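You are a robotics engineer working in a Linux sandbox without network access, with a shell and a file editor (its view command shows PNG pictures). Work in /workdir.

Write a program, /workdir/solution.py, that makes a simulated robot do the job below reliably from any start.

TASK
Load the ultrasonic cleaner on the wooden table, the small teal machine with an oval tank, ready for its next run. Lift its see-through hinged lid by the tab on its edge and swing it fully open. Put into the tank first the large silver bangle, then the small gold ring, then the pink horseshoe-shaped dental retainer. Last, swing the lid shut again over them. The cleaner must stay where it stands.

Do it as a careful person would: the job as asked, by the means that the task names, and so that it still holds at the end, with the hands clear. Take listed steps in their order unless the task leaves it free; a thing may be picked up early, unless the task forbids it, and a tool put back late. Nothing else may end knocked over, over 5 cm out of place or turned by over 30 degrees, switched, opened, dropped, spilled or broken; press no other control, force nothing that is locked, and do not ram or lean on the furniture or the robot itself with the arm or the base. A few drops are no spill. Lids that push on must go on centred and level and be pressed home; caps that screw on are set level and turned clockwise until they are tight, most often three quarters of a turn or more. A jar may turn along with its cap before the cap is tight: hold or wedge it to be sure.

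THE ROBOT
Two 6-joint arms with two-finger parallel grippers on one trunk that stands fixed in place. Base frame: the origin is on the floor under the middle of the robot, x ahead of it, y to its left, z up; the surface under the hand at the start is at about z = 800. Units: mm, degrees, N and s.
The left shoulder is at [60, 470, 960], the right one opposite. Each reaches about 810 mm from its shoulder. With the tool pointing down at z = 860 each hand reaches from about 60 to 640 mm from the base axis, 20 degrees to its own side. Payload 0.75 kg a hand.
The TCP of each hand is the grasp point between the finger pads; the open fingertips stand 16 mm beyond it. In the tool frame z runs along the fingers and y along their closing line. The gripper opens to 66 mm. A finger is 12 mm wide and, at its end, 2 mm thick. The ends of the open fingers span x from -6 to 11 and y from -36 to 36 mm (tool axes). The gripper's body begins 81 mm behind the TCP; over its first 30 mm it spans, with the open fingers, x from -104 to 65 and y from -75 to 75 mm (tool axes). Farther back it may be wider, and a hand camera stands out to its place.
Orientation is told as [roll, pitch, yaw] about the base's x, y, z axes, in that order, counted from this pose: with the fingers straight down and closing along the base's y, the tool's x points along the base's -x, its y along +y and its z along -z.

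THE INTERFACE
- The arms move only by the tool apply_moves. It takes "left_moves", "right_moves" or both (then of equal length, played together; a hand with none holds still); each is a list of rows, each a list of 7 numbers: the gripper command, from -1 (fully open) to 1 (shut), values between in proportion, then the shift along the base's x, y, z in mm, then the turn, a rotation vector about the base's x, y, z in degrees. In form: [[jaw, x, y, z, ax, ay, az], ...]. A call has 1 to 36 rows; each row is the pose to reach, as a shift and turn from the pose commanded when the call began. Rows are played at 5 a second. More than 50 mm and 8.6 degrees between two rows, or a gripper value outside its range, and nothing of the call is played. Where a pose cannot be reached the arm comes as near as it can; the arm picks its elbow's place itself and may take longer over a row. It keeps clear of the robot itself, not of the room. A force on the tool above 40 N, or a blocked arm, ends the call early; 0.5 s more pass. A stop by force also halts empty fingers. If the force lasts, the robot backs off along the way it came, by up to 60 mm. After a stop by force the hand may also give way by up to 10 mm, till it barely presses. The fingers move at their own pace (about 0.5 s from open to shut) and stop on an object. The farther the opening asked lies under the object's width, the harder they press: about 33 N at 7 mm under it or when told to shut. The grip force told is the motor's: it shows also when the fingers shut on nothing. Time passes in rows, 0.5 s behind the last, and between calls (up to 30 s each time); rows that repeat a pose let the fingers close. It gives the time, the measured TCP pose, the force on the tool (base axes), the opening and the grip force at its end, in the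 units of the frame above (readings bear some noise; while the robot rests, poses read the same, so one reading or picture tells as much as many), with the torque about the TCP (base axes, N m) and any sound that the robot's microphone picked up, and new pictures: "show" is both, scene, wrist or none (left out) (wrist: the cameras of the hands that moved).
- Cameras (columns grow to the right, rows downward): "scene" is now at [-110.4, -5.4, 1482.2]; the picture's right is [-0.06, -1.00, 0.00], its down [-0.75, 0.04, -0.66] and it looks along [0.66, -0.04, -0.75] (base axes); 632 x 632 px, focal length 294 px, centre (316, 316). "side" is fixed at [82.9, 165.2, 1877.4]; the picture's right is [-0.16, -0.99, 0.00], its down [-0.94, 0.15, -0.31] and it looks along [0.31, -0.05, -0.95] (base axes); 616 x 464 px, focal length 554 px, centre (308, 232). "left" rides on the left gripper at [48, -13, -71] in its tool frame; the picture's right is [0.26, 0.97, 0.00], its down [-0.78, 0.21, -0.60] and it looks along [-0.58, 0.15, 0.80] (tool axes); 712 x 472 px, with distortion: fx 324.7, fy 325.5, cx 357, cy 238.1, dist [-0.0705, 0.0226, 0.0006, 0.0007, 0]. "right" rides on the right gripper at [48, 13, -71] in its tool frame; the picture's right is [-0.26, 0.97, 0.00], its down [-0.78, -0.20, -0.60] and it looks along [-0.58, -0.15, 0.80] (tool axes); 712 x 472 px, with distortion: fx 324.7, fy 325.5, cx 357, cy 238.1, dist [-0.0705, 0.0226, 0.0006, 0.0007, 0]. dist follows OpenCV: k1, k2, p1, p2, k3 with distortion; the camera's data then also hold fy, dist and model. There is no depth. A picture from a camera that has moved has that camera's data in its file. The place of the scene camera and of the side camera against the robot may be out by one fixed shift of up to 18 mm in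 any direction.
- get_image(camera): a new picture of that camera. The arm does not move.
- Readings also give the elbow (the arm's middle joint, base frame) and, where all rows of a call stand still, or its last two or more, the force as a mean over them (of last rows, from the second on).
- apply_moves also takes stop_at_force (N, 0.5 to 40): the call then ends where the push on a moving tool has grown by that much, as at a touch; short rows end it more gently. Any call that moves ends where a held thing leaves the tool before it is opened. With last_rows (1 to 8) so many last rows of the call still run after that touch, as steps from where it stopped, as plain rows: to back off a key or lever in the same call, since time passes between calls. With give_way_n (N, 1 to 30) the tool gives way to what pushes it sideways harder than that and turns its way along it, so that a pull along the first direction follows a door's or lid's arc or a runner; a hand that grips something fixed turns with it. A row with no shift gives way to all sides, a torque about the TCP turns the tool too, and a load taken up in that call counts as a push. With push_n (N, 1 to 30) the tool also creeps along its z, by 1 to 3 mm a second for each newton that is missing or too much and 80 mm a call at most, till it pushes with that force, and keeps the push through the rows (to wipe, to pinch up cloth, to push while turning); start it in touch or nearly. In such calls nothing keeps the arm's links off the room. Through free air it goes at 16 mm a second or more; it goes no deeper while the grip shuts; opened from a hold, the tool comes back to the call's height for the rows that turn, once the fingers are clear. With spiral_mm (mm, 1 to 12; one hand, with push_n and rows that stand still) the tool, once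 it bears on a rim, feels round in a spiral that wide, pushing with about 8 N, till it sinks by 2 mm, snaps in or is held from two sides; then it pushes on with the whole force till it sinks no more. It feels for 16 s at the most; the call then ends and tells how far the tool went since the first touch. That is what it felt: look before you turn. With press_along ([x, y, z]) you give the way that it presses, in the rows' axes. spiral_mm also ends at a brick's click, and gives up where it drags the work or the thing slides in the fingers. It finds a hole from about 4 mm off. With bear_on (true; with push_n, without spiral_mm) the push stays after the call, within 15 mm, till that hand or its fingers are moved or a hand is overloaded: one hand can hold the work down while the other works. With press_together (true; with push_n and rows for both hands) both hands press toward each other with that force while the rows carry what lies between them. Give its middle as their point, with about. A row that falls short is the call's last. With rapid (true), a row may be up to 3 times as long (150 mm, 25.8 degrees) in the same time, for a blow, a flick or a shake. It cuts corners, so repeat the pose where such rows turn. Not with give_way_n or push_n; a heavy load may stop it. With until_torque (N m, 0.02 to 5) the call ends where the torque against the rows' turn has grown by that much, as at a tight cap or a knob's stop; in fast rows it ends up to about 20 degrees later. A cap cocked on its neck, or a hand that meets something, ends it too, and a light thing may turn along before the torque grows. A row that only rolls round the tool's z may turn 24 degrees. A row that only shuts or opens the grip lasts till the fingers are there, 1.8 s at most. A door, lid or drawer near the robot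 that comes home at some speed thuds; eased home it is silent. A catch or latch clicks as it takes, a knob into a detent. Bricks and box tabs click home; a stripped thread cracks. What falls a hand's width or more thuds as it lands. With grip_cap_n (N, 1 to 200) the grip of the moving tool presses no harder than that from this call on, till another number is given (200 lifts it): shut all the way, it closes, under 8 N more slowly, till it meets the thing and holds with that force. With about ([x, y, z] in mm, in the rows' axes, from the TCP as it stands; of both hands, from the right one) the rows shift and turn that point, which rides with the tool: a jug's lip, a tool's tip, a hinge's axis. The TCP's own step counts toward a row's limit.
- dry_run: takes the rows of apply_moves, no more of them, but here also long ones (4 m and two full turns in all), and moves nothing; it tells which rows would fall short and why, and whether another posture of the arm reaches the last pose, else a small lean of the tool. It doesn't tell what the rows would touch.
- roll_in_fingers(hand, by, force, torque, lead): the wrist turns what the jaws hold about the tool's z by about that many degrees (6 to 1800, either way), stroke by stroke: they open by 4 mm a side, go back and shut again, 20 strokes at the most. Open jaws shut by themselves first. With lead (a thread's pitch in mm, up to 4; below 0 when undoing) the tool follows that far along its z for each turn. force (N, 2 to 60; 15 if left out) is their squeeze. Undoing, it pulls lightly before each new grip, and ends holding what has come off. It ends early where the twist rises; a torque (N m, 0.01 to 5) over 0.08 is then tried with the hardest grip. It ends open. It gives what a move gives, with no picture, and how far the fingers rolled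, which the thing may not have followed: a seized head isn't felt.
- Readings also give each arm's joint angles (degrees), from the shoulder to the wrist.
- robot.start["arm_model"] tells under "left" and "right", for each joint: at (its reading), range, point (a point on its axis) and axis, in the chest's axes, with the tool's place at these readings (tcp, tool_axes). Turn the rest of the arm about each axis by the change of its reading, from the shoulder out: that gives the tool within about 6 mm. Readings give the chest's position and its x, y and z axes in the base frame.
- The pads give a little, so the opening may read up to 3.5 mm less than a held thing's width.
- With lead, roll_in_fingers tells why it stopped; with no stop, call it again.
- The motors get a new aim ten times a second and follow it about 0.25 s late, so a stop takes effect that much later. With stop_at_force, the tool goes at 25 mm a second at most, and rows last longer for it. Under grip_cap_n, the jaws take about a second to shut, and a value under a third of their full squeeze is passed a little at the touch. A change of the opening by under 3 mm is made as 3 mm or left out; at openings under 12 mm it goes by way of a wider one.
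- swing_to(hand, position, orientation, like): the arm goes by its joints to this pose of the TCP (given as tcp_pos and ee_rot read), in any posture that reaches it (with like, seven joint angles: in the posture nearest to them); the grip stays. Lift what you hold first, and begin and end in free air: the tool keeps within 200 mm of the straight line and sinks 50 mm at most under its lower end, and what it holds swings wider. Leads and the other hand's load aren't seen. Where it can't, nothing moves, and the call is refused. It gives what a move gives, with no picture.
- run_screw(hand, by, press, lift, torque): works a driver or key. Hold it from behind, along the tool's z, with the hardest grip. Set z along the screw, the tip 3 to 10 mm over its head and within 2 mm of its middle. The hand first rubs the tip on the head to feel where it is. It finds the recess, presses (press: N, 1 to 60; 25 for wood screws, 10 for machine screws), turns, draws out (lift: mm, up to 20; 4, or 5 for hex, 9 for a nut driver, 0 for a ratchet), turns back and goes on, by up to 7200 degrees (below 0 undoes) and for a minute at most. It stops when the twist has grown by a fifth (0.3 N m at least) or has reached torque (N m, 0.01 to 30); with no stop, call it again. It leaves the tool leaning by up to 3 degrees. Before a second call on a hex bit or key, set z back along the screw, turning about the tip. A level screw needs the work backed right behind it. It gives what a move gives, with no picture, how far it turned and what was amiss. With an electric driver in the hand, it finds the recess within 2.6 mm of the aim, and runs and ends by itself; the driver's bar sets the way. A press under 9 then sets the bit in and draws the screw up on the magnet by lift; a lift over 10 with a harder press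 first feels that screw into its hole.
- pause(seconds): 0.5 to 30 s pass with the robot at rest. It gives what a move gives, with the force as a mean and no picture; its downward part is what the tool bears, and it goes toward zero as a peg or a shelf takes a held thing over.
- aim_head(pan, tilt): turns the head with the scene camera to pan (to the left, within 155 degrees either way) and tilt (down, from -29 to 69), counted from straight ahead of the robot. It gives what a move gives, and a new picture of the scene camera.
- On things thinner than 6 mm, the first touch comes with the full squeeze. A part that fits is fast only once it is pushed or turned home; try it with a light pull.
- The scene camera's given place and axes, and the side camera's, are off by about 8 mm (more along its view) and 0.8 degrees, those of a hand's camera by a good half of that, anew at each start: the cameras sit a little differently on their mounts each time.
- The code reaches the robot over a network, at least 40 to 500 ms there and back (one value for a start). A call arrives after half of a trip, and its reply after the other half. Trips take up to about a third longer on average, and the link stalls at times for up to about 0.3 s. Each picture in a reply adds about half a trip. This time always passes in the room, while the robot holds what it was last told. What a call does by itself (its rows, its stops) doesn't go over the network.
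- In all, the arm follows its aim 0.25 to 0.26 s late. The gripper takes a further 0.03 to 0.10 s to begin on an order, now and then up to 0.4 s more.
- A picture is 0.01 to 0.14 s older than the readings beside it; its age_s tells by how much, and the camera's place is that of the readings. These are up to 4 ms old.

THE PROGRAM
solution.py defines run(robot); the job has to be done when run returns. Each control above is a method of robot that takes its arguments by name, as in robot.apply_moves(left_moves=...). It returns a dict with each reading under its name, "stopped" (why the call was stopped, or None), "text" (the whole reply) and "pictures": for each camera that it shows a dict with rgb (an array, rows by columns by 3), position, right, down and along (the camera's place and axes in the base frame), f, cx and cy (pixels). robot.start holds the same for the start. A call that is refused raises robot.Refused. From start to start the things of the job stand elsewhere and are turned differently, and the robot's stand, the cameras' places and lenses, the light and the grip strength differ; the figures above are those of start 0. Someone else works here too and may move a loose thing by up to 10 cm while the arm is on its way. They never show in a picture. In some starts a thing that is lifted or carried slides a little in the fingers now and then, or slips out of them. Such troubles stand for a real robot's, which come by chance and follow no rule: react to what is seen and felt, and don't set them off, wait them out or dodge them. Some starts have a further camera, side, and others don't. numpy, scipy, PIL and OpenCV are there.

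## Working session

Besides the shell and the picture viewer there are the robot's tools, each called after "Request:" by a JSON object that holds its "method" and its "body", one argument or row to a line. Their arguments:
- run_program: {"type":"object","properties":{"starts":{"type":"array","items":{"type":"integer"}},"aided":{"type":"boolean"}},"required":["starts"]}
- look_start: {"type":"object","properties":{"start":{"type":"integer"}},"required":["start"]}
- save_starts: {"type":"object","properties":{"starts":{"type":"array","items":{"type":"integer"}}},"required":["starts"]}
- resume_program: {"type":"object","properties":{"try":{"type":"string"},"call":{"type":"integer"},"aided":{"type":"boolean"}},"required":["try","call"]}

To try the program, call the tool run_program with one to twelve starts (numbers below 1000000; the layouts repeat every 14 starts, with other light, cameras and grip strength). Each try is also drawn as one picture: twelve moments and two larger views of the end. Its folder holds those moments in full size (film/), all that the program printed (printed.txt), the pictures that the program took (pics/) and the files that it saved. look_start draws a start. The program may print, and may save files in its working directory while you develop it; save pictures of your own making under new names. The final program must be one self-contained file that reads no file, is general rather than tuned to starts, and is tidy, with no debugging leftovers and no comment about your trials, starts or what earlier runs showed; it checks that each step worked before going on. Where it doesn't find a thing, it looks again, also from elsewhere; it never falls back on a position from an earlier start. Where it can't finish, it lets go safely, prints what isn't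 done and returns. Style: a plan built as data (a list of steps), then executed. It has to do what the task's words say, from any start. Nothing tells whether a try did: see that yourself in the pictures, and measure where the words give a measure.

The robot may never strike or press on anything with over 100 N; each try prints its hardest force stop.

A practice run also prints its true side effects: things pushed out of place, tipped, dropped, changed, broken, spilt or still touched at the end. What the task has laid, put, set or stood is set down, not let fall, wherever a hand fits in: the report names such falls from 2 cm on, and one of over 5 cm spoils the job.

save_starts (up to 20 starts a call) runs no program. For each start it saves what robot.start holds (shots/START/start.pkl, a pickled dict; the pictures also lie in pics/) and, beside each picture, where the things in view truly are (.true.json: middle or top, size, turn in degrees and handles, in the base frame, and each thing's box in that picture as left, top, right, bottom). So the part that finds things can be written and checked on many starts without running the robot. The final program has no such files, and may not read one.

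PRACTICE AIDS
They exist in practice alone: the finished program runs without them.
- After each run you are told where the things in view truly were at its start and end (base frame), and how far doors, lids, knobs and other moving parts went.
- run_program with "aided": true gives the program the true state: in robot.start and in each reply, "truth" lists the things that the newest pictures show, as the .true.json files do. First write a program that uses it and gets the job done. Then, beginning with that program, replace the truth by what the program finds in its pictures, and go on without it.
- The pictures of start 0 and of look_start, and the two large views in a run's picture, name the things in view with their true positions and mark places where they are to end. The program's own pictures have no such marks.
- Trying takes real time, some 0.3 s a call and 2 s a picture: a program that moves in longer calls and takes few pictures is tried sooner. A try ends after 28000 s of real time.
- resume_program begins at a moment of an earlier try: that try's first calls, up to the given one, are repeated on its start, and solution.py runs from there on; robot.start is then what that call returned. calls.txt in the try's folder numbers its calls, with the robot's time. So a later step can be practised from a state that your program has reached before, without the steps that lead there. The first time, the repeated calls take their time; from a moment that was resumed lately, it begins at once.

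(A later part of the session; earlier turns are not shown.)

```bash
cd /workdir && for s in 11; do echo == $s; cat runs/033_start$s/trace.txt | cut -c1-200; done
```

```text
== 11
  mount 0.98 [-2.2  4.6  0.2]
  #0 search left share 0.85 n 269 clear 111 lid -0.3 [446.8  58.9 794.8] [ 2.9  7.1 68.3] (-0.0, [468.0, 50.0, 855.0], 67.0, 0)
  #1 near left share 0.79 n 271 clear 111 lid -0.3 [ 0.5 -1.6  2.6] [ 0.2  0.3 -0. ] (-0.0, [468.0, 50.0, 855.0], 67.0, 0)
  #2 near left share 0.79 n 241 clear 111 lid 0.0 [-0.3 -1.2  0.4] [0.5 0.5 0.4] (-0.0, [468.0, 50.0, 855.0], 67.0, 0)
  inspected: lid 0.0 +- 0.0 [475.2  65.3 800.2] 68.4
  #2 find silver bangle reach 340 score 0.71 at [ 388.6 -203.2  800. ] yaw 0 ('err', array([7.6, 0.8]))
  #2 find gold ring reach 340 score 0.78 at [ 463.7 -182.9  800. ] yaw 0 ('err', array([7.7, 1.1]))
  #2 find dental retainer reach 340 score 0.62 at [521.1 217.9 800. ] yaw 64 ('err', array([ 6.8, -0.5]))
Done: find the cleaner
t=35 stroke left 0->100 [-25.1 -54.7   0.6   0.1] cost 34
  #3 near left share 0.77 n 335 clear 111 lid -0.1 [ 2.  -1.3  1.8] [0.  0.2 0.4] (-0.0, [468.0, 50.0, 855.0], 67.0, 0)
  #4 near left share 0.81 n 312 clear 111 lid -2.2 [ 0.7 -0.6  0.7] [0.1 0.1 0.3] (-0.0, [468.0, 50.0, 855.0], 67.0, 0)
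  grip 31.7
  pinched [ 0.6 -0.6 -0.7]
  carried to 100.0 width 31.4 pinch [  0.3 -55.2 115.2] miss [1.9 0.6 1.9]
  #5 near left share 0.73 n 323 clear 110 lid 100.8 [-7.   9.5 -2.1] [0.2 0.1 0.8] (99.8, [461.0, 51.0, 855.0], 68.0, 0)
  #5 ANYHOW left share 0.73 n 323 clear 110 lid 100.8 [-7.   9.5 -2.1] [0.2 0.1 0.8] (99.8, [461.0, 51.0, 855.0], 68.0, 0)
  #6 near left share 0.70 n 267 clear 110 lid 101.3 [ 1.6 -0.3 -0.5] [ 0.4 -0.2 -0. ] (99.8, [461.0, 51.0, 855.0], 68.0, 0)
  #6 ANYHOW left share 0.70 n 267 clear 110 lid 101.3 [ 1.6 -0.3 -0.5] [ 0.4 -0.2 -0. ] (99.8, [461.0, 51.0, 855.0], 68.0, 0)
  inspected: lid 100.0 +- 0.4 [483.9  66.3 800. ] 70.4
Done: swing the lid fully open
  mount 0.96 [ 0.7  1.8 -6.4]
  #7 near right share 0.72 n 264 clear 111 lid 102.1 [-21.7  19.6   0.1] [ 1.8 -1.4 -3.2] (99.8, [461.0, 51.0, 855.0], 68.0, 0)
  #8 near right share 0.82 n 253 clear 110 lid 101.4 [ 1.7  0.1 -1.1] [-0.9 -0.6 -1.1] (99.8, [461.0, 51.0, 855.0], 68.0, 0)
  #8 ANYHOW right share 0.82 n 253 clear 110 lid 101.4 [ 1.7  0.1 -1.1] [-0.9 -0.6 -1.1] (99.8, [461.0, 51.0, 855.0], 68.0, 0)
  inspected: lid 100.0 +- 0.3 [467.6  50.1 798.8] 66.7
  #9 find silver bangle reach 200 score 0.83 at [ 384.3 -204.7  800. ] yaw 0 ('err', array([ 3.3, -0.7]))
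t=136 pick silver bangle right tilt 15 cost 7 + 57 dark 110
  #10 find silver bangle reach 130 score 0.68 at [ 386.7 -204.9  800. ] yaw 0 ('err', array([ 5.7, -0.9]))
  #11 find silver bangle reach 60 score 0.54 at [ 387.3 -205.8  800. ] yaw 0 ('err', array([ 6.3, -1.8]))
  touched [-0.6 -0.8 -0.2]
  #12 find silver bangle reach 60 score 0.53 at [ 387.7 -206.4  800. ] yaw 0 ('err', array([ 6.7, -2.4]))
  grip 6.3
t=166 set [-23.2  17.5  71.3] width 6.3
  #13 near right share 0.82 n 214 clear 110 lid 100.6 [-2.3 -2.2 -1.4] [-0.4 -1.4  0.4] (99.8, [461.0, 51.0, 855.0], 68.0, 0)
  #14 near right share 0.83 n 184 clear 110 lid 99.5 [-0.8 -0.6  0.1] [ 0.  -0.6 -0.2] (99.8, [461.0, 51.0, 855.0], 68.0, 0)
  release width 6.3
  lowered [ 1.5 -0.  -1.6]
  #15 near right share 0.80 n 220 clear 110 lid 100.4 [ 0.   0.7 -0.5] [-0.2 -0.7  0.2] (99.8, [461.0, 51.0, 855.0], 68.0, 0)
  #15 find silver bangle reach 95 score 0.71 at [437.8  32.6 858.3] yaw 66 ('err', array([ 2.8, -6.4]))
Done: put the silver bangle into the tank
  #16 find gold ring reach 200 score 0.55 at [ 453.7 -189.5  800. ] yaw 0 ('err', array([-2.3, -5.5]))
t=197 pick gold ring right tilt 0 cost 1 + 39 dark 53
  #17 find gold ring reach 130 score 0.92 at [ 456.8 -189.4  800. ] yaw 0 ('err', array([ 0.8, -5.4]))
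  #18 find gold ring reach 60 score 0.74 at [ 456.9 -189.   800. ] yaw 0 ('err', array([ 0.9, -5. ]))
  touched [ 0.2 -0.5  0. ]
  #19 find gold ring reach 60 score 0.48 at [ 457.7 -187.9  800. ] yaw 0 ('err', array([ 1.7, -3.9]))
  grip 5.9
t=223 set [-27.7  21.1  67.9] width 5.9
  #20 near right share 0.94 n 150 clear 100 lid 99.8 [ 0.4 -0.5  1.8] [ 0.3  1.1 -0.2] (99.8, [461.0, 51.0, 855.0], 68.0, 0)
  #21 near right share 0.86 n 140 clear 100 lid 99.8 [ 1.4 -0.5  1.7] [ 0.1  1.3 -0.2] (99.8, [461.0, 51.0, 855.0], 68.0, 0)
  release width 5.9
  lowered [-1.5 -0.2 -3.1]
  #22 near right share 0.89 n 147 clear 100 lid 99.8 [ 0.3  0.4 -0.2] [ 0.   0.9 -0. ] (99.8, [461.0, 51.0, 855.0], 68.0, 0)
  #22 find gold ring reach 95 score 0.34 at [468.2  -2.9 859.1] yaw 67 ('err', array([37.2, -2.9]))
  #23 near right share 0.76 n 316 clear 110 lid 102.6 [ 0.7  2.3 -1.9] [-0.4 -1.1 -0. ] (99.8, [461.0, 51.0, 855.0], 68.0, 0)
  #23 find gold ring reach 95 score 0.09 at [408.   14.4 859.6] yaw 67 ('err', array([-34. , -32.6]))
  #24 near right share 0.80 n 279 clear 110 lid 97.4 [ 0.  -1.6  0.5] [-0.1  0.1 -0. ] (99.8, [461.0, 51.0, 855.0], 68.0, 0)
  #24 find gold ring reach 95 score 0.35 at [428.2 -27.3 859.2] yaw 67 ('err', array([5.2, 5.7]))
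  #25 near right share 0.73 n 254 clear 110 lid 102.1 [-0.3 -0.4 -2.1] [-0.4 -0.9 -0.1] (99.8, [461.0, 51.0, 855.0], 68.0, 0)
  #25 find gold ring reach 95 score 0.06 at [457.9  38.3 859.1] yaw 67 ('err', array([67.9, 38.3]))
  #25 find gold ring reach 340 score 0.20 at [250.5 208.  800. ] yaw 0 ('err', array([-139.5,  208. ]))
  #26 find gold ring reach 200 score 0.21 at [348.9  51.1 800. ] yaw 0 ('err', array([ 39.9, 555.1]))
Done: put the gold ring into the tank
  #27 find dental retainer reach 200 score 0.70 at [523.8 212.3 800. ] yaw 69 ('err', array([ 9.5, -6. ]))
t=296 pick dental retainer left tilt 9 cost 5 + 47 dark 285
  #28 find dental retainer reach 130 score 0.83 at [522.7 211.9 800. ] yaw 69 ('err', array([ 8.5, -6.4]))
  #29 find dental retainer reach 60 score 0.75 at [521.5 211.5 800. ] yaw 59 ('err', array([ 7.2, -6.9]))
  touched [-0.1  0.2  0.1]
  #30 find dental retainer reach 60 score 0.68 at [520.2 210.8 800. ] yaw 54 ('err', array([ 5.9, -7.5]))
  grip 10.6
t=326 set [37.1 10.6 69.2] width 10.6
  #31 near left share 0.77 n 176 clear 110 lid 99.7 [ 2.5  1.6 -0.7] [0.3 0.8 1.1] (99.8, [461.0, 51.0, 855.0], 68.0, 0)
  #32 near left share 0.94 n 160 clear 110 lid 101.1 [-0.7  1.1  1.3] [-0.8  0.6 -1. ] (99.8, [461.0, 51.0, 855.0], 68.0, 0)
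  release width 10.6
  lowered [-1.8  1.3 -2.9]
  #33 near left share 0.83 n 194 clear 110 lid 99.8 [ 1.3 -0.5 -1.4] [0.2 0.3 0.8] (99.8, [461.0, 51.0, 855.0], 68.0, 0)
  #33 find dental retainer reach 95 score 0.71 at [467.4 103.8 859.1] yaw -166 ('err', array([ 3.5, -2.6]))
Done: put the dental retainer into the tank
t=353 stroke left 100->0 [-63.3 -24.9   0.7  -0.3] cost 38
  #34 near left share 0.69 n 252 clear 010 lid 97.1 [-2.5  2.3  4.2] [-2.3 -0.6 -0.8] (99.8, [461.0, 51.0, 855.0], 68.0, 0)
  #35 near left share 0.60 n 236 clear 010 lid 96.9 [-0.6  2.   1.7] [-2.  -0.3 -0.3] (99.8, [461.0, 51.0, 855.0], 68.0, 0)
  grip 31.7
  pinched [-0.4  0.1 -2.6]
  carried to 0.3 width 31.7 pinch [  0.1 -58.5 113.8] miss [-0.7 -0.1  0. ]
  #36 near left share 0.81 n 283 clear 111 lid -0.2 [-0.8  0.2 -0. ] [-0.1  0.2  0.1] (0.1, [461.0, 51.0, 855.0], 68.0, 0)
  inspected: lid 0.0 +- 0.5 [464.5  47.6 799. ] 67.0
Done: swing the lid shut
Done: take the hands clear
t=416
```

```bash
cd /workdir && for s in 9; do echo == $s; cat runs/033_start$s/trace.txt | cut -c1-200; done; echo == 8; head -70 runs/033_start8/trace.txt | cut -c1-200
```

```text
== 9
  mount 0.97 [ 5.4 -1.5 -0.3]
  #0 search left share 0.82 n 278 clear 111 lid -0.4 [398.3  93.8 801.8] [ 1.4 -1.9  1.8] (-0.0, [392.0, 96.0, 856.0], 1.0, 1)
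  #1 near left share 0.87 n 326 clear 111 lid 0.0 [-0.7 -0.3 -0.7] [-0.1 -0.   0.2] (-0.0, [392.0, 96.0, 856.0], 1.0, 1)
  #2 near left share 0.87 n 333 clear 111 lid 0.0 [-0.   0.8 -0.2] [-0.4 -0.4  0.1] (-0.0, [392.0, 96.0, 856.0], 1.0, 1)
  inspected: lid 0.0 +- 0.0 [393.1  93.  800.1] 1.1
  #2 find silver bangle reach 340 score 0.83 at [ 387.7 -183.8  800. ] yaw 0 ('err', array([17.7,  5.2]))
  #2 find gold ring reach 340 score 0.67 at [ 601.9 -111.2  800. ] yaw 0 ('err', array([25.9,  4.8]))
  #2 find dental retainer reach 340 score 0.59 at [408.3 243.4 800. ] yaw -57 ('err', array([22.7, 12.8]))
Done: find the cleaner
t=35 stroke left 0->100 [ -2.1 -55.2   0.7   0. ] cost 10
  #3 near left share 0.89 n 418 clear 111 lid -0.9 [-2.2  0.2  1.1] [-0.3  0.1  0.1] (-0.0, [392.0, 96.0, 856.0], 1.0, 1)
  #4 near left share 0.85 n 448 clear 111 lid -1.0 [-0.5  0.5  0.4] [-0.2  0.1  0.1] (-0.0, [392.0, 96.0, 856.0], 1.0, 1)
  grip 31.5
  pinched [ 0.1 -0.8  1.5]
  carried to 100.0 width 31.5 pinch [ -0.1 -52.9 113. ] miss [ 0.7 -1.2  0.5]
  #5 near left share 0.68 n 264 clear 100 lid 100.6 [ 0.8 -1.3 -2. ] [-0.2 -0.3 -0.1] (98.9, [391.0, 97.0, 856.0], 2.0, 1)
  #5 ANYHOW left share 0.68 n 264 clear 100 lid 100.6 [ 0.8 -1.3 -2. ] [-0.2 -0.3 -0.1] (98.9, [391.0, 97.0, 856.0], 2.0, 1)
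  #6 near left share 0.75 n 303 clear 110 lid 100.4 [ 2.1  0.5 -0.1] [ 0.1 -0.1  0.8] (98.9, [391.0, 97.0, 856.0], 2.0, 1)
  #6 ANYHOW left share 0.75 n 303 clear 110 lid 100.4 [ 2.1  0.5 -0.1] [ 0.1 -0.1  0.8] (98.9, [391.0, 97.0, 856.0], 2.0, 1)
  inspected: lid 100.0 +- 0.5 [391.2  90.8 800.1] 1.3
Done: swing the lid fully open
  mount 0.90 [ 0.5 -3.5 -2. ]
  #7 near right share 0.72 n 267 clear 111 lid 100.3 [-4.4 15.6  2. ] [ 1.9  1.2 -0.2] (98.9, [391.0, 97.0, 856.0], 2.0, 1)
  #8 near right share 0.90 n 325 clear 111 lid 101.0 [-0.5 -2.  -0.2] [0.4 0.8 0.4] (98.9, [391.0, 97.0, 856.0], 2.0, 1)
  inspected: lid 100.0 +- 0.3 [392.9  93.5 799.8] 2.2
  #9 find silver bangle reach 200 score 0.81 at [ 368.4 -191.5  800. ] yaw 0 ('err', array([-1.6, -2.5]))
t=122 pick silver bangle right tilt 17 cost 8 + 54 dark 40
  #10 find silver bangle reach 130 score 0.67 at [ 369.8 -190.6  800. ] yaw 0 ('err', array([-0.2, -1.6]))
  #11 find silver bangle reach 60 score 0.54 at [ 371.5 -190.9  800. ] yaw 0 ('err', array([ 1.5, -1.9]))
  touched [ 0.  -1.3  0.1]
  #12 find silver bangle reach 60 score 0.54 at [ 372.  -192.5  800. ] yaw 0 ('err', array([ 2. , -3.5]))
  grip 7.2
t=154 set [-35.1  20.9  70.2] width 7.2
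  #13 near right share 0.85 n 137 clear 100 lid 100.0 [-1.1 -0.4 -1.1] [-0.7 -0.8  0.3] (98.9, [391.0, 97.0, 856.0], 2.0, 1)
  #14 near right share 0.81 n 127 clear 100 lid 99.9 [-1.1  0.2 -0.7] [-0.9 -0.6  0.9] (98.9, [391.0, 97.0, 856.0], 2.0, 1)
  release width 7.2
  lowered [-0.6 -0.2 -2. ]
  #15 near right share 0.96 n 158 clear 100 lid 99.9 [ 0.1 -0.   1. ] [-0.1 -0.5 -0.5] (98.9, [391.0, 97.0, 856.0], 2.0, 1)
  #15 find silver bangle reach 95 score 0.72 at [355.3 115.4 859.9] yaw 2 ('err', array([ 0.3, -4.6]))
Done: put the silver bangle into the tank
  #16 find gold ring reach 200 score 0.78 at [ 574.3 -118.3  800. ] yaw 0 ('err', array([-1.7, -2.3]))
t=190 pick gold ring right tilt 11 cost 30 + 36 dark 1
  #17 find gold ring reach 130 score 0.82 at [ 576.  -120.5  800. ] yaw 0 ('err', array([ 0. , -4.5]))
  #18 find gold ring reach 60 score 0.78 at [ 575.2 -121.6  800. ] yaw 0 ('err', array([-0.8, -5.6]))
   reach left 2.3 [-1.2 -0.2 -2. ]
  touched [ 1.4 -1.2  0. ]
  #19 find gold ring reach 60 score 0.64 at [ 574.2 -122.7  800. ] yaw 0 ('err', array([ 0.2, -5.7]))
  grip 0.0
Trouble: the fingers did not close on the gold ring
  #20 near left share 0.65 n 253 clear 110 lid 100.5 [-0.1  0.1 -0.2] [ 0.2 -0.   0.3] (98.9, [391.0, 97.0, 856.0], 2.0, 1)
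  #20 ANYHOW left share 0.65 n 253 clear 110 lid 100.5 [-0.1  0.1 -0.2] [ 0.2 -0.   0.3] (98.9, [391.0, 97.0, 856.0], 2.0, 1)
  #21 near left share 0.75 n 305 clear 110 lid 100.4 [-0.2 -0.3  0.3] [-0.2  0.2  0.3] (98.9, [391.0, 97.0, 856.0], 2.0, 1)
  #21 ANYHOW left share 0.75 n 305 clear 110 lid 100.4 [-0.2 -0.3  0.3] [-0.2  0.2  0.3] (98.9, [391.0, 97.0, 856.0], 2.0, 1)
  inspected: lid 100.0 +- 0.2 [391.9  93.7 799.3] 2.5
  #22 find gold ring reach 200 score 0.77 at [ 568.5 -117.7  800. ] yaw 0 ('err', array([-4.5, -3.7]))
t=258 pick gold ring right tilt 15 cost 44 + 29 dark 0
  #23 find gold ring reach 130 score 0.87 at [ 571.7 -119.2  800. ] yaw 0 ('err', array([-1.3, -5.2]))
  #24 find gold ring reach 60 score 0.78 at [ 571.5 -118.3  800. ] yaw 0 ('err', array([-1.5, -4.3]))
  touched [ 0.4 -1.9 -0.4]
  #25 find gold ring reach 60 score 0.49 at [ 571.5 -117.3  800. ] yaw 0 ('err', array([-0.5, -4.3]))
  grip 4.9
t=285 set [-27.8  25.6  64.2] width 3.0
  #26 near right share 0.74 n 215 clear 100 lid 98.1 [1.9 2.6 3.6] [ 0.3  0.3 -0.8] (98.9, [391.0, 97.0, 856.0], 2.0, 1)
  #27 near right share 0.76 n 161 clear 100 lid 100.0 [1.2 0.1 0.2] [-0.3  0.4  0. ] (98.9, [391.0, 97.0, 856.0], 2.0, 1)
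  release width 3.0
  lowered [ 0.6 -1.9 -2.3]
  #28 near right share 0.73 n 258 clear 110 lid 98.9 [-0.4  0.3 -0.3] [ 0.  -0.2 -0.2] (98.9, [391.0, 97.0, 856.0], 2.0, 1)
  #28 find gold ring reach 95 score 0.77 at [362.4 119.4 860.2] yaw 2 ('err', array([ 1.4, -2.6]))
Done: put the gold ring into the tank
  #29 find dental retainer reach 200 score 0.79 at [385.5 228.9 800. ] yaw -56 ('err', array([-0. , -1.7]))
t=324 pick dental retainer left tilt 20 cost 11 + 27 dark 345
  #30 find dental retainer reach 130 score 0.70 at [384.6 229.4 800. ] yaw -56 ('err', array([-0.9, -1.2]))
  #31 find dental retainer reach 60 score 0.62 at [384.5 231.8 800. ] yaw -66 ('err', array([-1. ,  1.2]))
  touched [-0.3  0.4 -0.1]
  #32 find dental retainer reach 60 score 0.53 at [385.1 231.7 800. ] yaw -67 ('err', array([-0.4,  1.1]))
  grip 10.3
t=358 set [36.9 17.1 68.3] width 10.3
Trouble: there is no clear way for the left arm
  #33 near left share 0.65 n 237 clear 110 lid 100.7 [-0.6 -0.5  0.1] [ 0.4 -0.2 -0.4] (98.9, [391.0, 97.0, 856.0], 2.0, 1)
  #33 ANYHOW left share 0.65 n 237 clear 110 lid 100.7 [-0.6 -0.5  0.1] [ 0.4 -0.2 -0.4] (98.9, [391.0, 97.0, 856.0], 2.0, 1)
  #34 near left share 0.72 n 234 clear 100 lid 100.6 [ 0.4  0.8 -0.2] [-0.5 -0.7  0.5] (98.9, [391.0, 97.0, 856.0], 2.0, 1)
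  #34 ANYHOW left share 0.72 n 234 clear 100 lid 100.6 [ 0.4  0.8 -0.2] [-0.5 -0.7  0.5] (98.9, [391.0, 97.0, 856.0], 2.0, 1)
  inspected: lid 99.9 +- 0.2 [393.7  94.7 800.3] 2.4
t=387 set [36.9 17.1 68.3] width 10.3
  #35 near left share 0.84 n 153 clear 100 lid 99.9 [-1.3  0.3 -1.1] [-0.3  0.8  0. ] (98.9, [391.0, 97.0, 856.0], 2.0, 1)
  #36 near left share 0.91 n 103 clear 100 lid 99.9 [-0.1 -0.4  0.6] [-0.2 -0.2 -0.2] (98.9, [391.0, 97.0, 856.0], 2.0, 1)
  release width 10.3
  lowered [ 1.4  1.4 -2.7]
  #37 near left share 0.91 n 180 clear 100 lid 99.9 [ 0.1  0.6 -0.7] [-0.6  0.3  0.2] (98.9, [391.0, 97.0, 856.0], 2.0, 1)
  #37 find dental retainer reach 95 score 0.73 at [442.1 123.9 860.8] yaw 138 ('err', array([ 1. , -1.2]))
Done: put the dental retainer into the tank
t=416 stroke left 100->0 [-53.3  -1.3   0.4   0. ] cost 10
  #38 near left share 0.61 n 233 clear 100 lid 100.3 [-1.1  1.5 -1.2] [1.  0.2 0.1] (98.9, [391.0, 97.0, 856.0], 2.0, 1)
  #39 near left share 0.57 n 228 clear 110 lid 99.8 [-0.2  0.7  0. ] [ 0.4  0.  -0.1] (98.9, [391.0, 97.0, 856.0], 2.0, 1)
  grip 31.9
  pinched [-0.4 -0.2  2.1]
  carried to 0.0 width 31.5 pinch [  0.4 -51.5 115. ] miss [0.4 0.6 1.2]
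  #40 near left share 0.84 n 309 clear 111 lid 0.0 [ 0.3 -0.5  1. ] [-0.2 -0.2  0.1] (-0.0, [391.0, 97.0, 856.0], 2.0, 1)
  inspected: lid 0.1 +- 0.5 [391.   96.  800.1] 2.5
Done: swing the lid shut
Done: take the hands clear
t=482
== 8
  mount 0.99 [-0.8  0.8  4.9]
  #0 search left share 0.81 n 273 clear 111 lid -0.0 [500.6  21.  795.1] [-0.4 -4.5 88. ] (-0.0, [486.0, 19.0, 855.0], 88.0, 0)
  #1 near left share 0.89 n 366 clear 111 lid 0.0 [-1.5  1.3 -1.1] [-0.  -0.  -0.1] (-0.0, [486.0, 19.0, 855.0], 88.0, 0)
  #2 near left share 0.82 n 337 clear 111 lid -0.0 [-3.2  1.7  5.2] [-0.1  0.2 -1. ] (-0.0, [486.0, 19.0, 855.0], 88.0, 0)
  inspected: lid 0.0 +- 0.0 [479.5  12.  799.9] 87.4
  #2 find silver bangle reach 340 score 0.72 at [ 502.2 -146.1  800. ] yaw 0 ('err', array([9.2, 2.9]))
  #2 find gold ring reach 340 score 0.51 at [ 590.5 -226.3  800. ] yaw 0 ('err', array([6.5, 4.7]))
  #2 find dental retainer reach 340 score 0.45 at [375.5 183.4 800. ] yaw -10 ('err', array([10.8, -4.8]))
Done: find the cleaner
t=37 stroke left 0->100 [-32.4 -56.6   0.9   5.7] cost 95
  #3 near left share 0.73 n 227 clear 111 lid -1.5 [-0.8  2.5  0.7] [-0.4 -0.  -0.4] (-0.0, [486.0, 19.0, 855.0], 88.0, 0)
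  #4 near left share 0.78 n 265 clear 110 lid -1.3 [-0.8  0.1  1.6] [ 0.1 -0.2  0. ] (-0.0, [486.0, 19.0, 855.0], 88.0, 0)
  grip 31.7
  pinched [-0.  -0.1 -0.5]
  carried to 99.9 width 31.7 pinch [  0.1 -56.7 115. ] miss [-0.  -0.7 -0.3]
  #5 near left share 0.67 n 284 clear 110 lid 100.5 [-1.1  2.6 -1.5] [-0.6  0.6  1.5] (100.0, [481.0, 17.0, 855.0], 88.0, 0)
  #5 ANYHOW left share 0.67 n 284 clear 110 lid 100.5 [-1.1  2.6 -1.5] [-0.6  0.6  1.5] (100.0, [481.0, 17.0, 855.0], 88.0, 0)
  #6 near left share 0.61 n 253 clear 110 lid 99.6 [ 1.3  1.  -3.1] [-0.9  0.1  0.7] (100.0, [481.0, 17.0, 855.0], 88.0, 0)
  #6 ANYHOW left share 0.61 n 253 clear 110 lid 99.6 [ 1.3  1.  -3.1] [-0.9  0.1  0.7] (100.0, [481.0, 17.0, 855.0], 88.0, 0)
  inspected: lid 100.0 +- 0.4 [474.9  11.3 799.7] 89.2
Done: swing the lid fully open
  mount 0.95 [ 0.3 -1.7 -9.2]
  #7 near right share 0.67 n 231 clear 110 lid 101.0 [ -3.6  -9.8 -10.2] [ 0.5  3.3 -4.3] (100.0, [481.0, 17.0, 855.0], 88.0, 0)
  #7 ANYHOW right share 0.67 n 231 clear 110 lid 101.0 [ -3.6  -9.8 -10.2] [ 0.5  3.3 -4.3] (100.0, [481.0, 17.0, 855.0], 88.0, 0)
  #8 near right share 0.66 n 221 clear 110 lid 100.8 [-3.2  2.  -4.6] [ 0.6  1.9 -0.9] (100.0, [481.0, 17.0, 855.0], 88.0, 0)
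  #8 ANYHOW right share 0.66 n 221 clear 110 lid 100.8 [-3.2  2.  -4.6] [ 0.6  1.9 -0.9] (100.0, [481.0, 17.0, 855.0], 88.0, 0)
  inspected: lid 100.0 +- 0.3 [477.3  14.6 802.3] 88.7
  #9 find silver bangle reach 200 score 0.67 at [ 490.9 -146.5  800. ] yaw 0 ('err', array([-2.1,  2.5]))
t=120 pick silver bangle right tilt 0 cost 1 + 46 dark 32
  #10 find silver bangle reach 130 score 0.72 at [ 491.1 -154.1  800. ] yaw 0 ('err', array([-1.9, -5.1]))
  #11 find silver bangle reach 60 score 0.59 at [ 493.1 -152.8  800. ] yaw 0 ('err', array([ 0.1, -3.8]))
  touched [-0.3 -0.9  7.3]
  #12 find silver bangle reach 60 score 0.54 at [ 491.8 -155.2  800. ] yaw 0 ('err', array([-1.2, -6.2]))
  touched [-0.1  0.3  7.2]
  #13 find silver bangle reach 60 score 0.56 at [ 492.  -154.8  800. ] yaw 0 ('err', array([-1. , -5.8]))
  touched [-0.1 -0.3  7.2]
  #14 find silver bangle reach 60 score 0.55 at [ 493.2 -153.7  800. ] yaw 0 ('err', array([ 0.2, -4.7]))
  touched [ 0.1 -0.6  7.2]
  #15 find silver bangle reach 60 score 0.54 at [ 493.  -153.6  800. ] yaw 0 ('err', array([ 0. , -4.6]))
Trouble: the fingers did not get round the silver bangle
  #16 near left share 0.62 n 255 clear 110 lid 99.9 [-0.2  0.4 -0.8] [-1.  -0.3  0.6] (100.0, [481.0, 17.0, 855.0], 88.0, 0)
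  #16 ANYHOW left share 0.62 n 255 clear 110 lid 99.9 [-0.2  0.4 -0.8] [-1.  -0.3  0.6] (100.0, [481.0, 17.0, 855.0], 88.0, 0)
  #17 near left share 0.62 n 251 clear 100 lid 100.8 [-0.5  0.2  0.3] [-0.5 -0.3 -0.2] (100.0, [481.0, 17.0, 855.0], 88.0, 0)
  #17 ANYHOW left share 0.62 n 251 clear 100 lid 100.8 [-0.5  0.2  0.3] [-0.5 -0.3 -0.2] (100.0, [481.0, 17.0, 855.0], 88.0, 0)
  inspected: lid 100.0 +- 0.2 [477.2  14.8 802.3] 89.0
  #18 find silver bangle reach 200 score 0.55 at [ 491.1 -146.1  800. ] yaw 0 ('err', array([-1.9,  2.9]))
t=201 pick silver bangle right tilt 9 cost 5 + 58 dark 48
  #19 find silver bangle reach 130 score 0.60 at [ 493.8 -149.7  800. ] yaw 0 ('err', array([ 0.8, -0.7]))
  #20 find silver bangle reach 60 score 0.56 at [ 496.2 -148.6  800. ] yaw 0 ('err', array([3.2, 0.4]))
  touched [4.5 1.1 6. ]
  #21 find silver bangle reach 60 score 0.54 at [ 497.4 -146.2  800. ] yaw 0 ('err', array([4.4, 2.8]))
  touched [2.8 0.5 6.3]
  #22 find silver bangle reach 60 score 0.54 at [ 497.2 -147.4  800. ] yaw 0 ('err', array([4.2, 1.6]))
  touched [ 1.5 -0.5  6.5]
  #23 find silver bangle reach 60 score 0.52 at [ 497.5 -146.8  800. ] yaw 0 ('err', array([4.5, 2.2]))
  touched [3.  0.8 6.5]
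  #24 find silver bangle reach 60 score 0.54 at [ 497.5 -146.9  800. ] yaw 0 ('err', array([4.5, 2.1]))
Trouble: the fingers did not get round the silver bangle
  #25 near left share 0.60 n 248 clear 100 lid 100.5 [-0.2  0.1  0.2] [-0.5 -0.  -0. ] (100.0, [481.0, 17.0, 855.0], 88.0, 0)
  #25 ANYHOW left share 0.60 n 248 clear 100 lid 100.5 [-0.2  0.1  0.2] [-0.5 -0.  -0. ] (100.0, [481.0, 17.0, 855.0], 88.0, 0)
  #26 near left share 0.62 n 251 clear 110 lid 99.9 [-0.4 -0.6 -1.1] [-0.7  0.2  0.6] (100.0, [481.0, 17.0, 855.0], 88.0, 0)
  #26 ANYHOW left share 0.62 n 251 clear 110 lid 99.9 [-0.4 -0.6 -1.1] [-0.7  0.2  0.6] (100.0, [481.0, 17.0, 855.0], 88.0, 0)
  inspected: lid 100.0 +- 0.2 [476.5  14.5 802.2] 89.2
  #27 find silver bangle reach 200 score 0.52 at [ 491.  -147.5  800. ] yaw 0 ('err', array([-2. ,  1.5]))
t=273 pick silver bangle right tilt 1 cost 0 + 45 dark 80
  #28 find silver bangle reach 130 score 0.68 at [ 489.3 -148.4  800. ] yaw 0 ('err', array([-3.7,  0.6]))
  #29 find silver bangle reach 60 score 0.60 at [ 488.7 -147.6  800. ] yaw 0 ('err', array([-4.3,  1.4]))
  touched [ 0.1 -0.5  6.6]
  #30 find silver bangle reach 60 score 0.55 at [ 487.9 -146.1  800. ] yaw 0 ('err', array([-5.1,  2.9]))
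  touched [-1.7  0.3  6.6]
```

```bash
cd /workdir && grep -h "reach 95" runs/0[1-3]*/trace.txt runs/01*/printed.txt 2>/dev/null | awk '{print $3,$4,$8}' | sort | awk '{k=$1" "$2; a[k]=a[k]" "$3} END{for(k in a) print k":"a[k]}'; grep -n "bangle" runs/033_start2/trace.txt | cut -c1-140; cat dev/showlog.py dev/load.py
```

```text
dental retainer: 0.41 0.46 0.57 0.59 0.60 0.61 0.68 0.71 0.71 0.71 0.72 0.73 0.75
gold ring: 0.06 0.06 0.09 0.19 0.29 0.34 0.35 0.75 0.75 0.77 0.83 0.84 0.85 0.89 0.89 0.90 0.90 0.90 0.90
silver bangle: 0.46 0.52 0.55 0.59 0.66 0.66 0.68 0.71 0.72 0.72 0.75 0.76 0.79 0.80
6:  #2 find silver bangle reach 340 score 0.67 at [ 322.9 -213.   800. ] yaw 0 ('err', array([-5.1, -3. ]))
25:  #8 find silver bangle reach 200 score 0.70 at [ 328.6 -208.   800. ] yaw 0 ('err', array([0.6, 2. ]))
26:t=112 pick silver bangle right tilt 10 cost 5 + 48 dark 74
27:  #9 find silver bangle reach 130 score 0.72 at [ 328.5 -211.3  800. ] yaw 0 ('err', array([ 0.5, -1.3]))
28:  #10 find silver bangle reach 60 score 0.58 at [ 329.2 -210.8  800. ] yaw 0 ('err', array([ 1.2, -0.8]))
30:  #11 find silver bangle reach 60 score 0.51 at [ 331.  -211.1  800. ] yaw 0 ('err', array([ 3. , -1.1]))
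32:Trouble: the fingers did not close on the silver bangle
35:  #13 find silver bangle reach 200 score 0.69 at [ 325.2 -211.9  800. ] yaw 0 ('err', array([-1.8,  1.1]))
36:t=174 pick silver bangle right tilt 20 cost 10 + 50 dark 74
37:  #14 find silver bangle reach 130 score 0.67 at [ 327.2 -211.9  800. ] yaw 0 ('err', array([0.2, 1.1]))
38:  #15 find silver bangle reach 60 score 0.51 at [ 330.2 -211.   800. ] yaw 0 ('err', array([3.2, 2. ]))
40:  #16 find silver bangle reach 60 score 0.38 at [ 329.9 -211.3  800. ] yaw 0 ('err', array([2.9, 1.7]))
48:  #19 find silver bangle reach 95 score 0.59 at [479.2  37.2 860.8] yaw -84 ('err', array([-1.8,  0.2]))
49:Done: put the silver bangle into the tank
exec(open('dev/load.py').read())
# showlog out.png run:idx ...
ims=[]
for a in sys.argv[2:]:
    r,i=a.split(':');d=pickle.load(open(f'runs/{r}/log.pkl','rb'))[int(i)]
    v=View(d['pictures'][d['hand']]);im=big(v,1);cv2.putText(im,a+' '+d['tag'],(5,18),0,.6,(0,0,255),2);ims.append(im)
while len(ims)%2: ims.append(0*ims[0])
cv2.imwrite(sys.argv[1],np.vstack([np.hstack(ims[k:k+2]) for k in range(0,len(ims),2)]))
import glob,json,time,sys
for f in sorted(glob.glob('src/*.py'))+['dev/dbg.py']:exec(open(f).read())
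def big(view,k=2,gamma=1):
    return np.ascontiguousarray(cv2.resize((255*(view.rgb.clip(0,255)/255)**gamma).astype(np.uint8)[...,::-1],None,fx=k,fy=k,interpolation=cv2.INTER_CUBIC))
def dots(im,px,k=2,c=(0,255,0),r=1):
    for p in px: cv2.circle(im,tuple(np.round(np.clip(p,-1e4,1e4)*k+(k-1)/2).astype(int).tolist()),r,c,-1)
```

```bash
cd /workdir && python3 dev/showlog.py v/a.png 033_start2:8 033_start2:9 033_start2:11 033_start13:8 033_start8:9 033_start10:9
```

```text
(no output)
```

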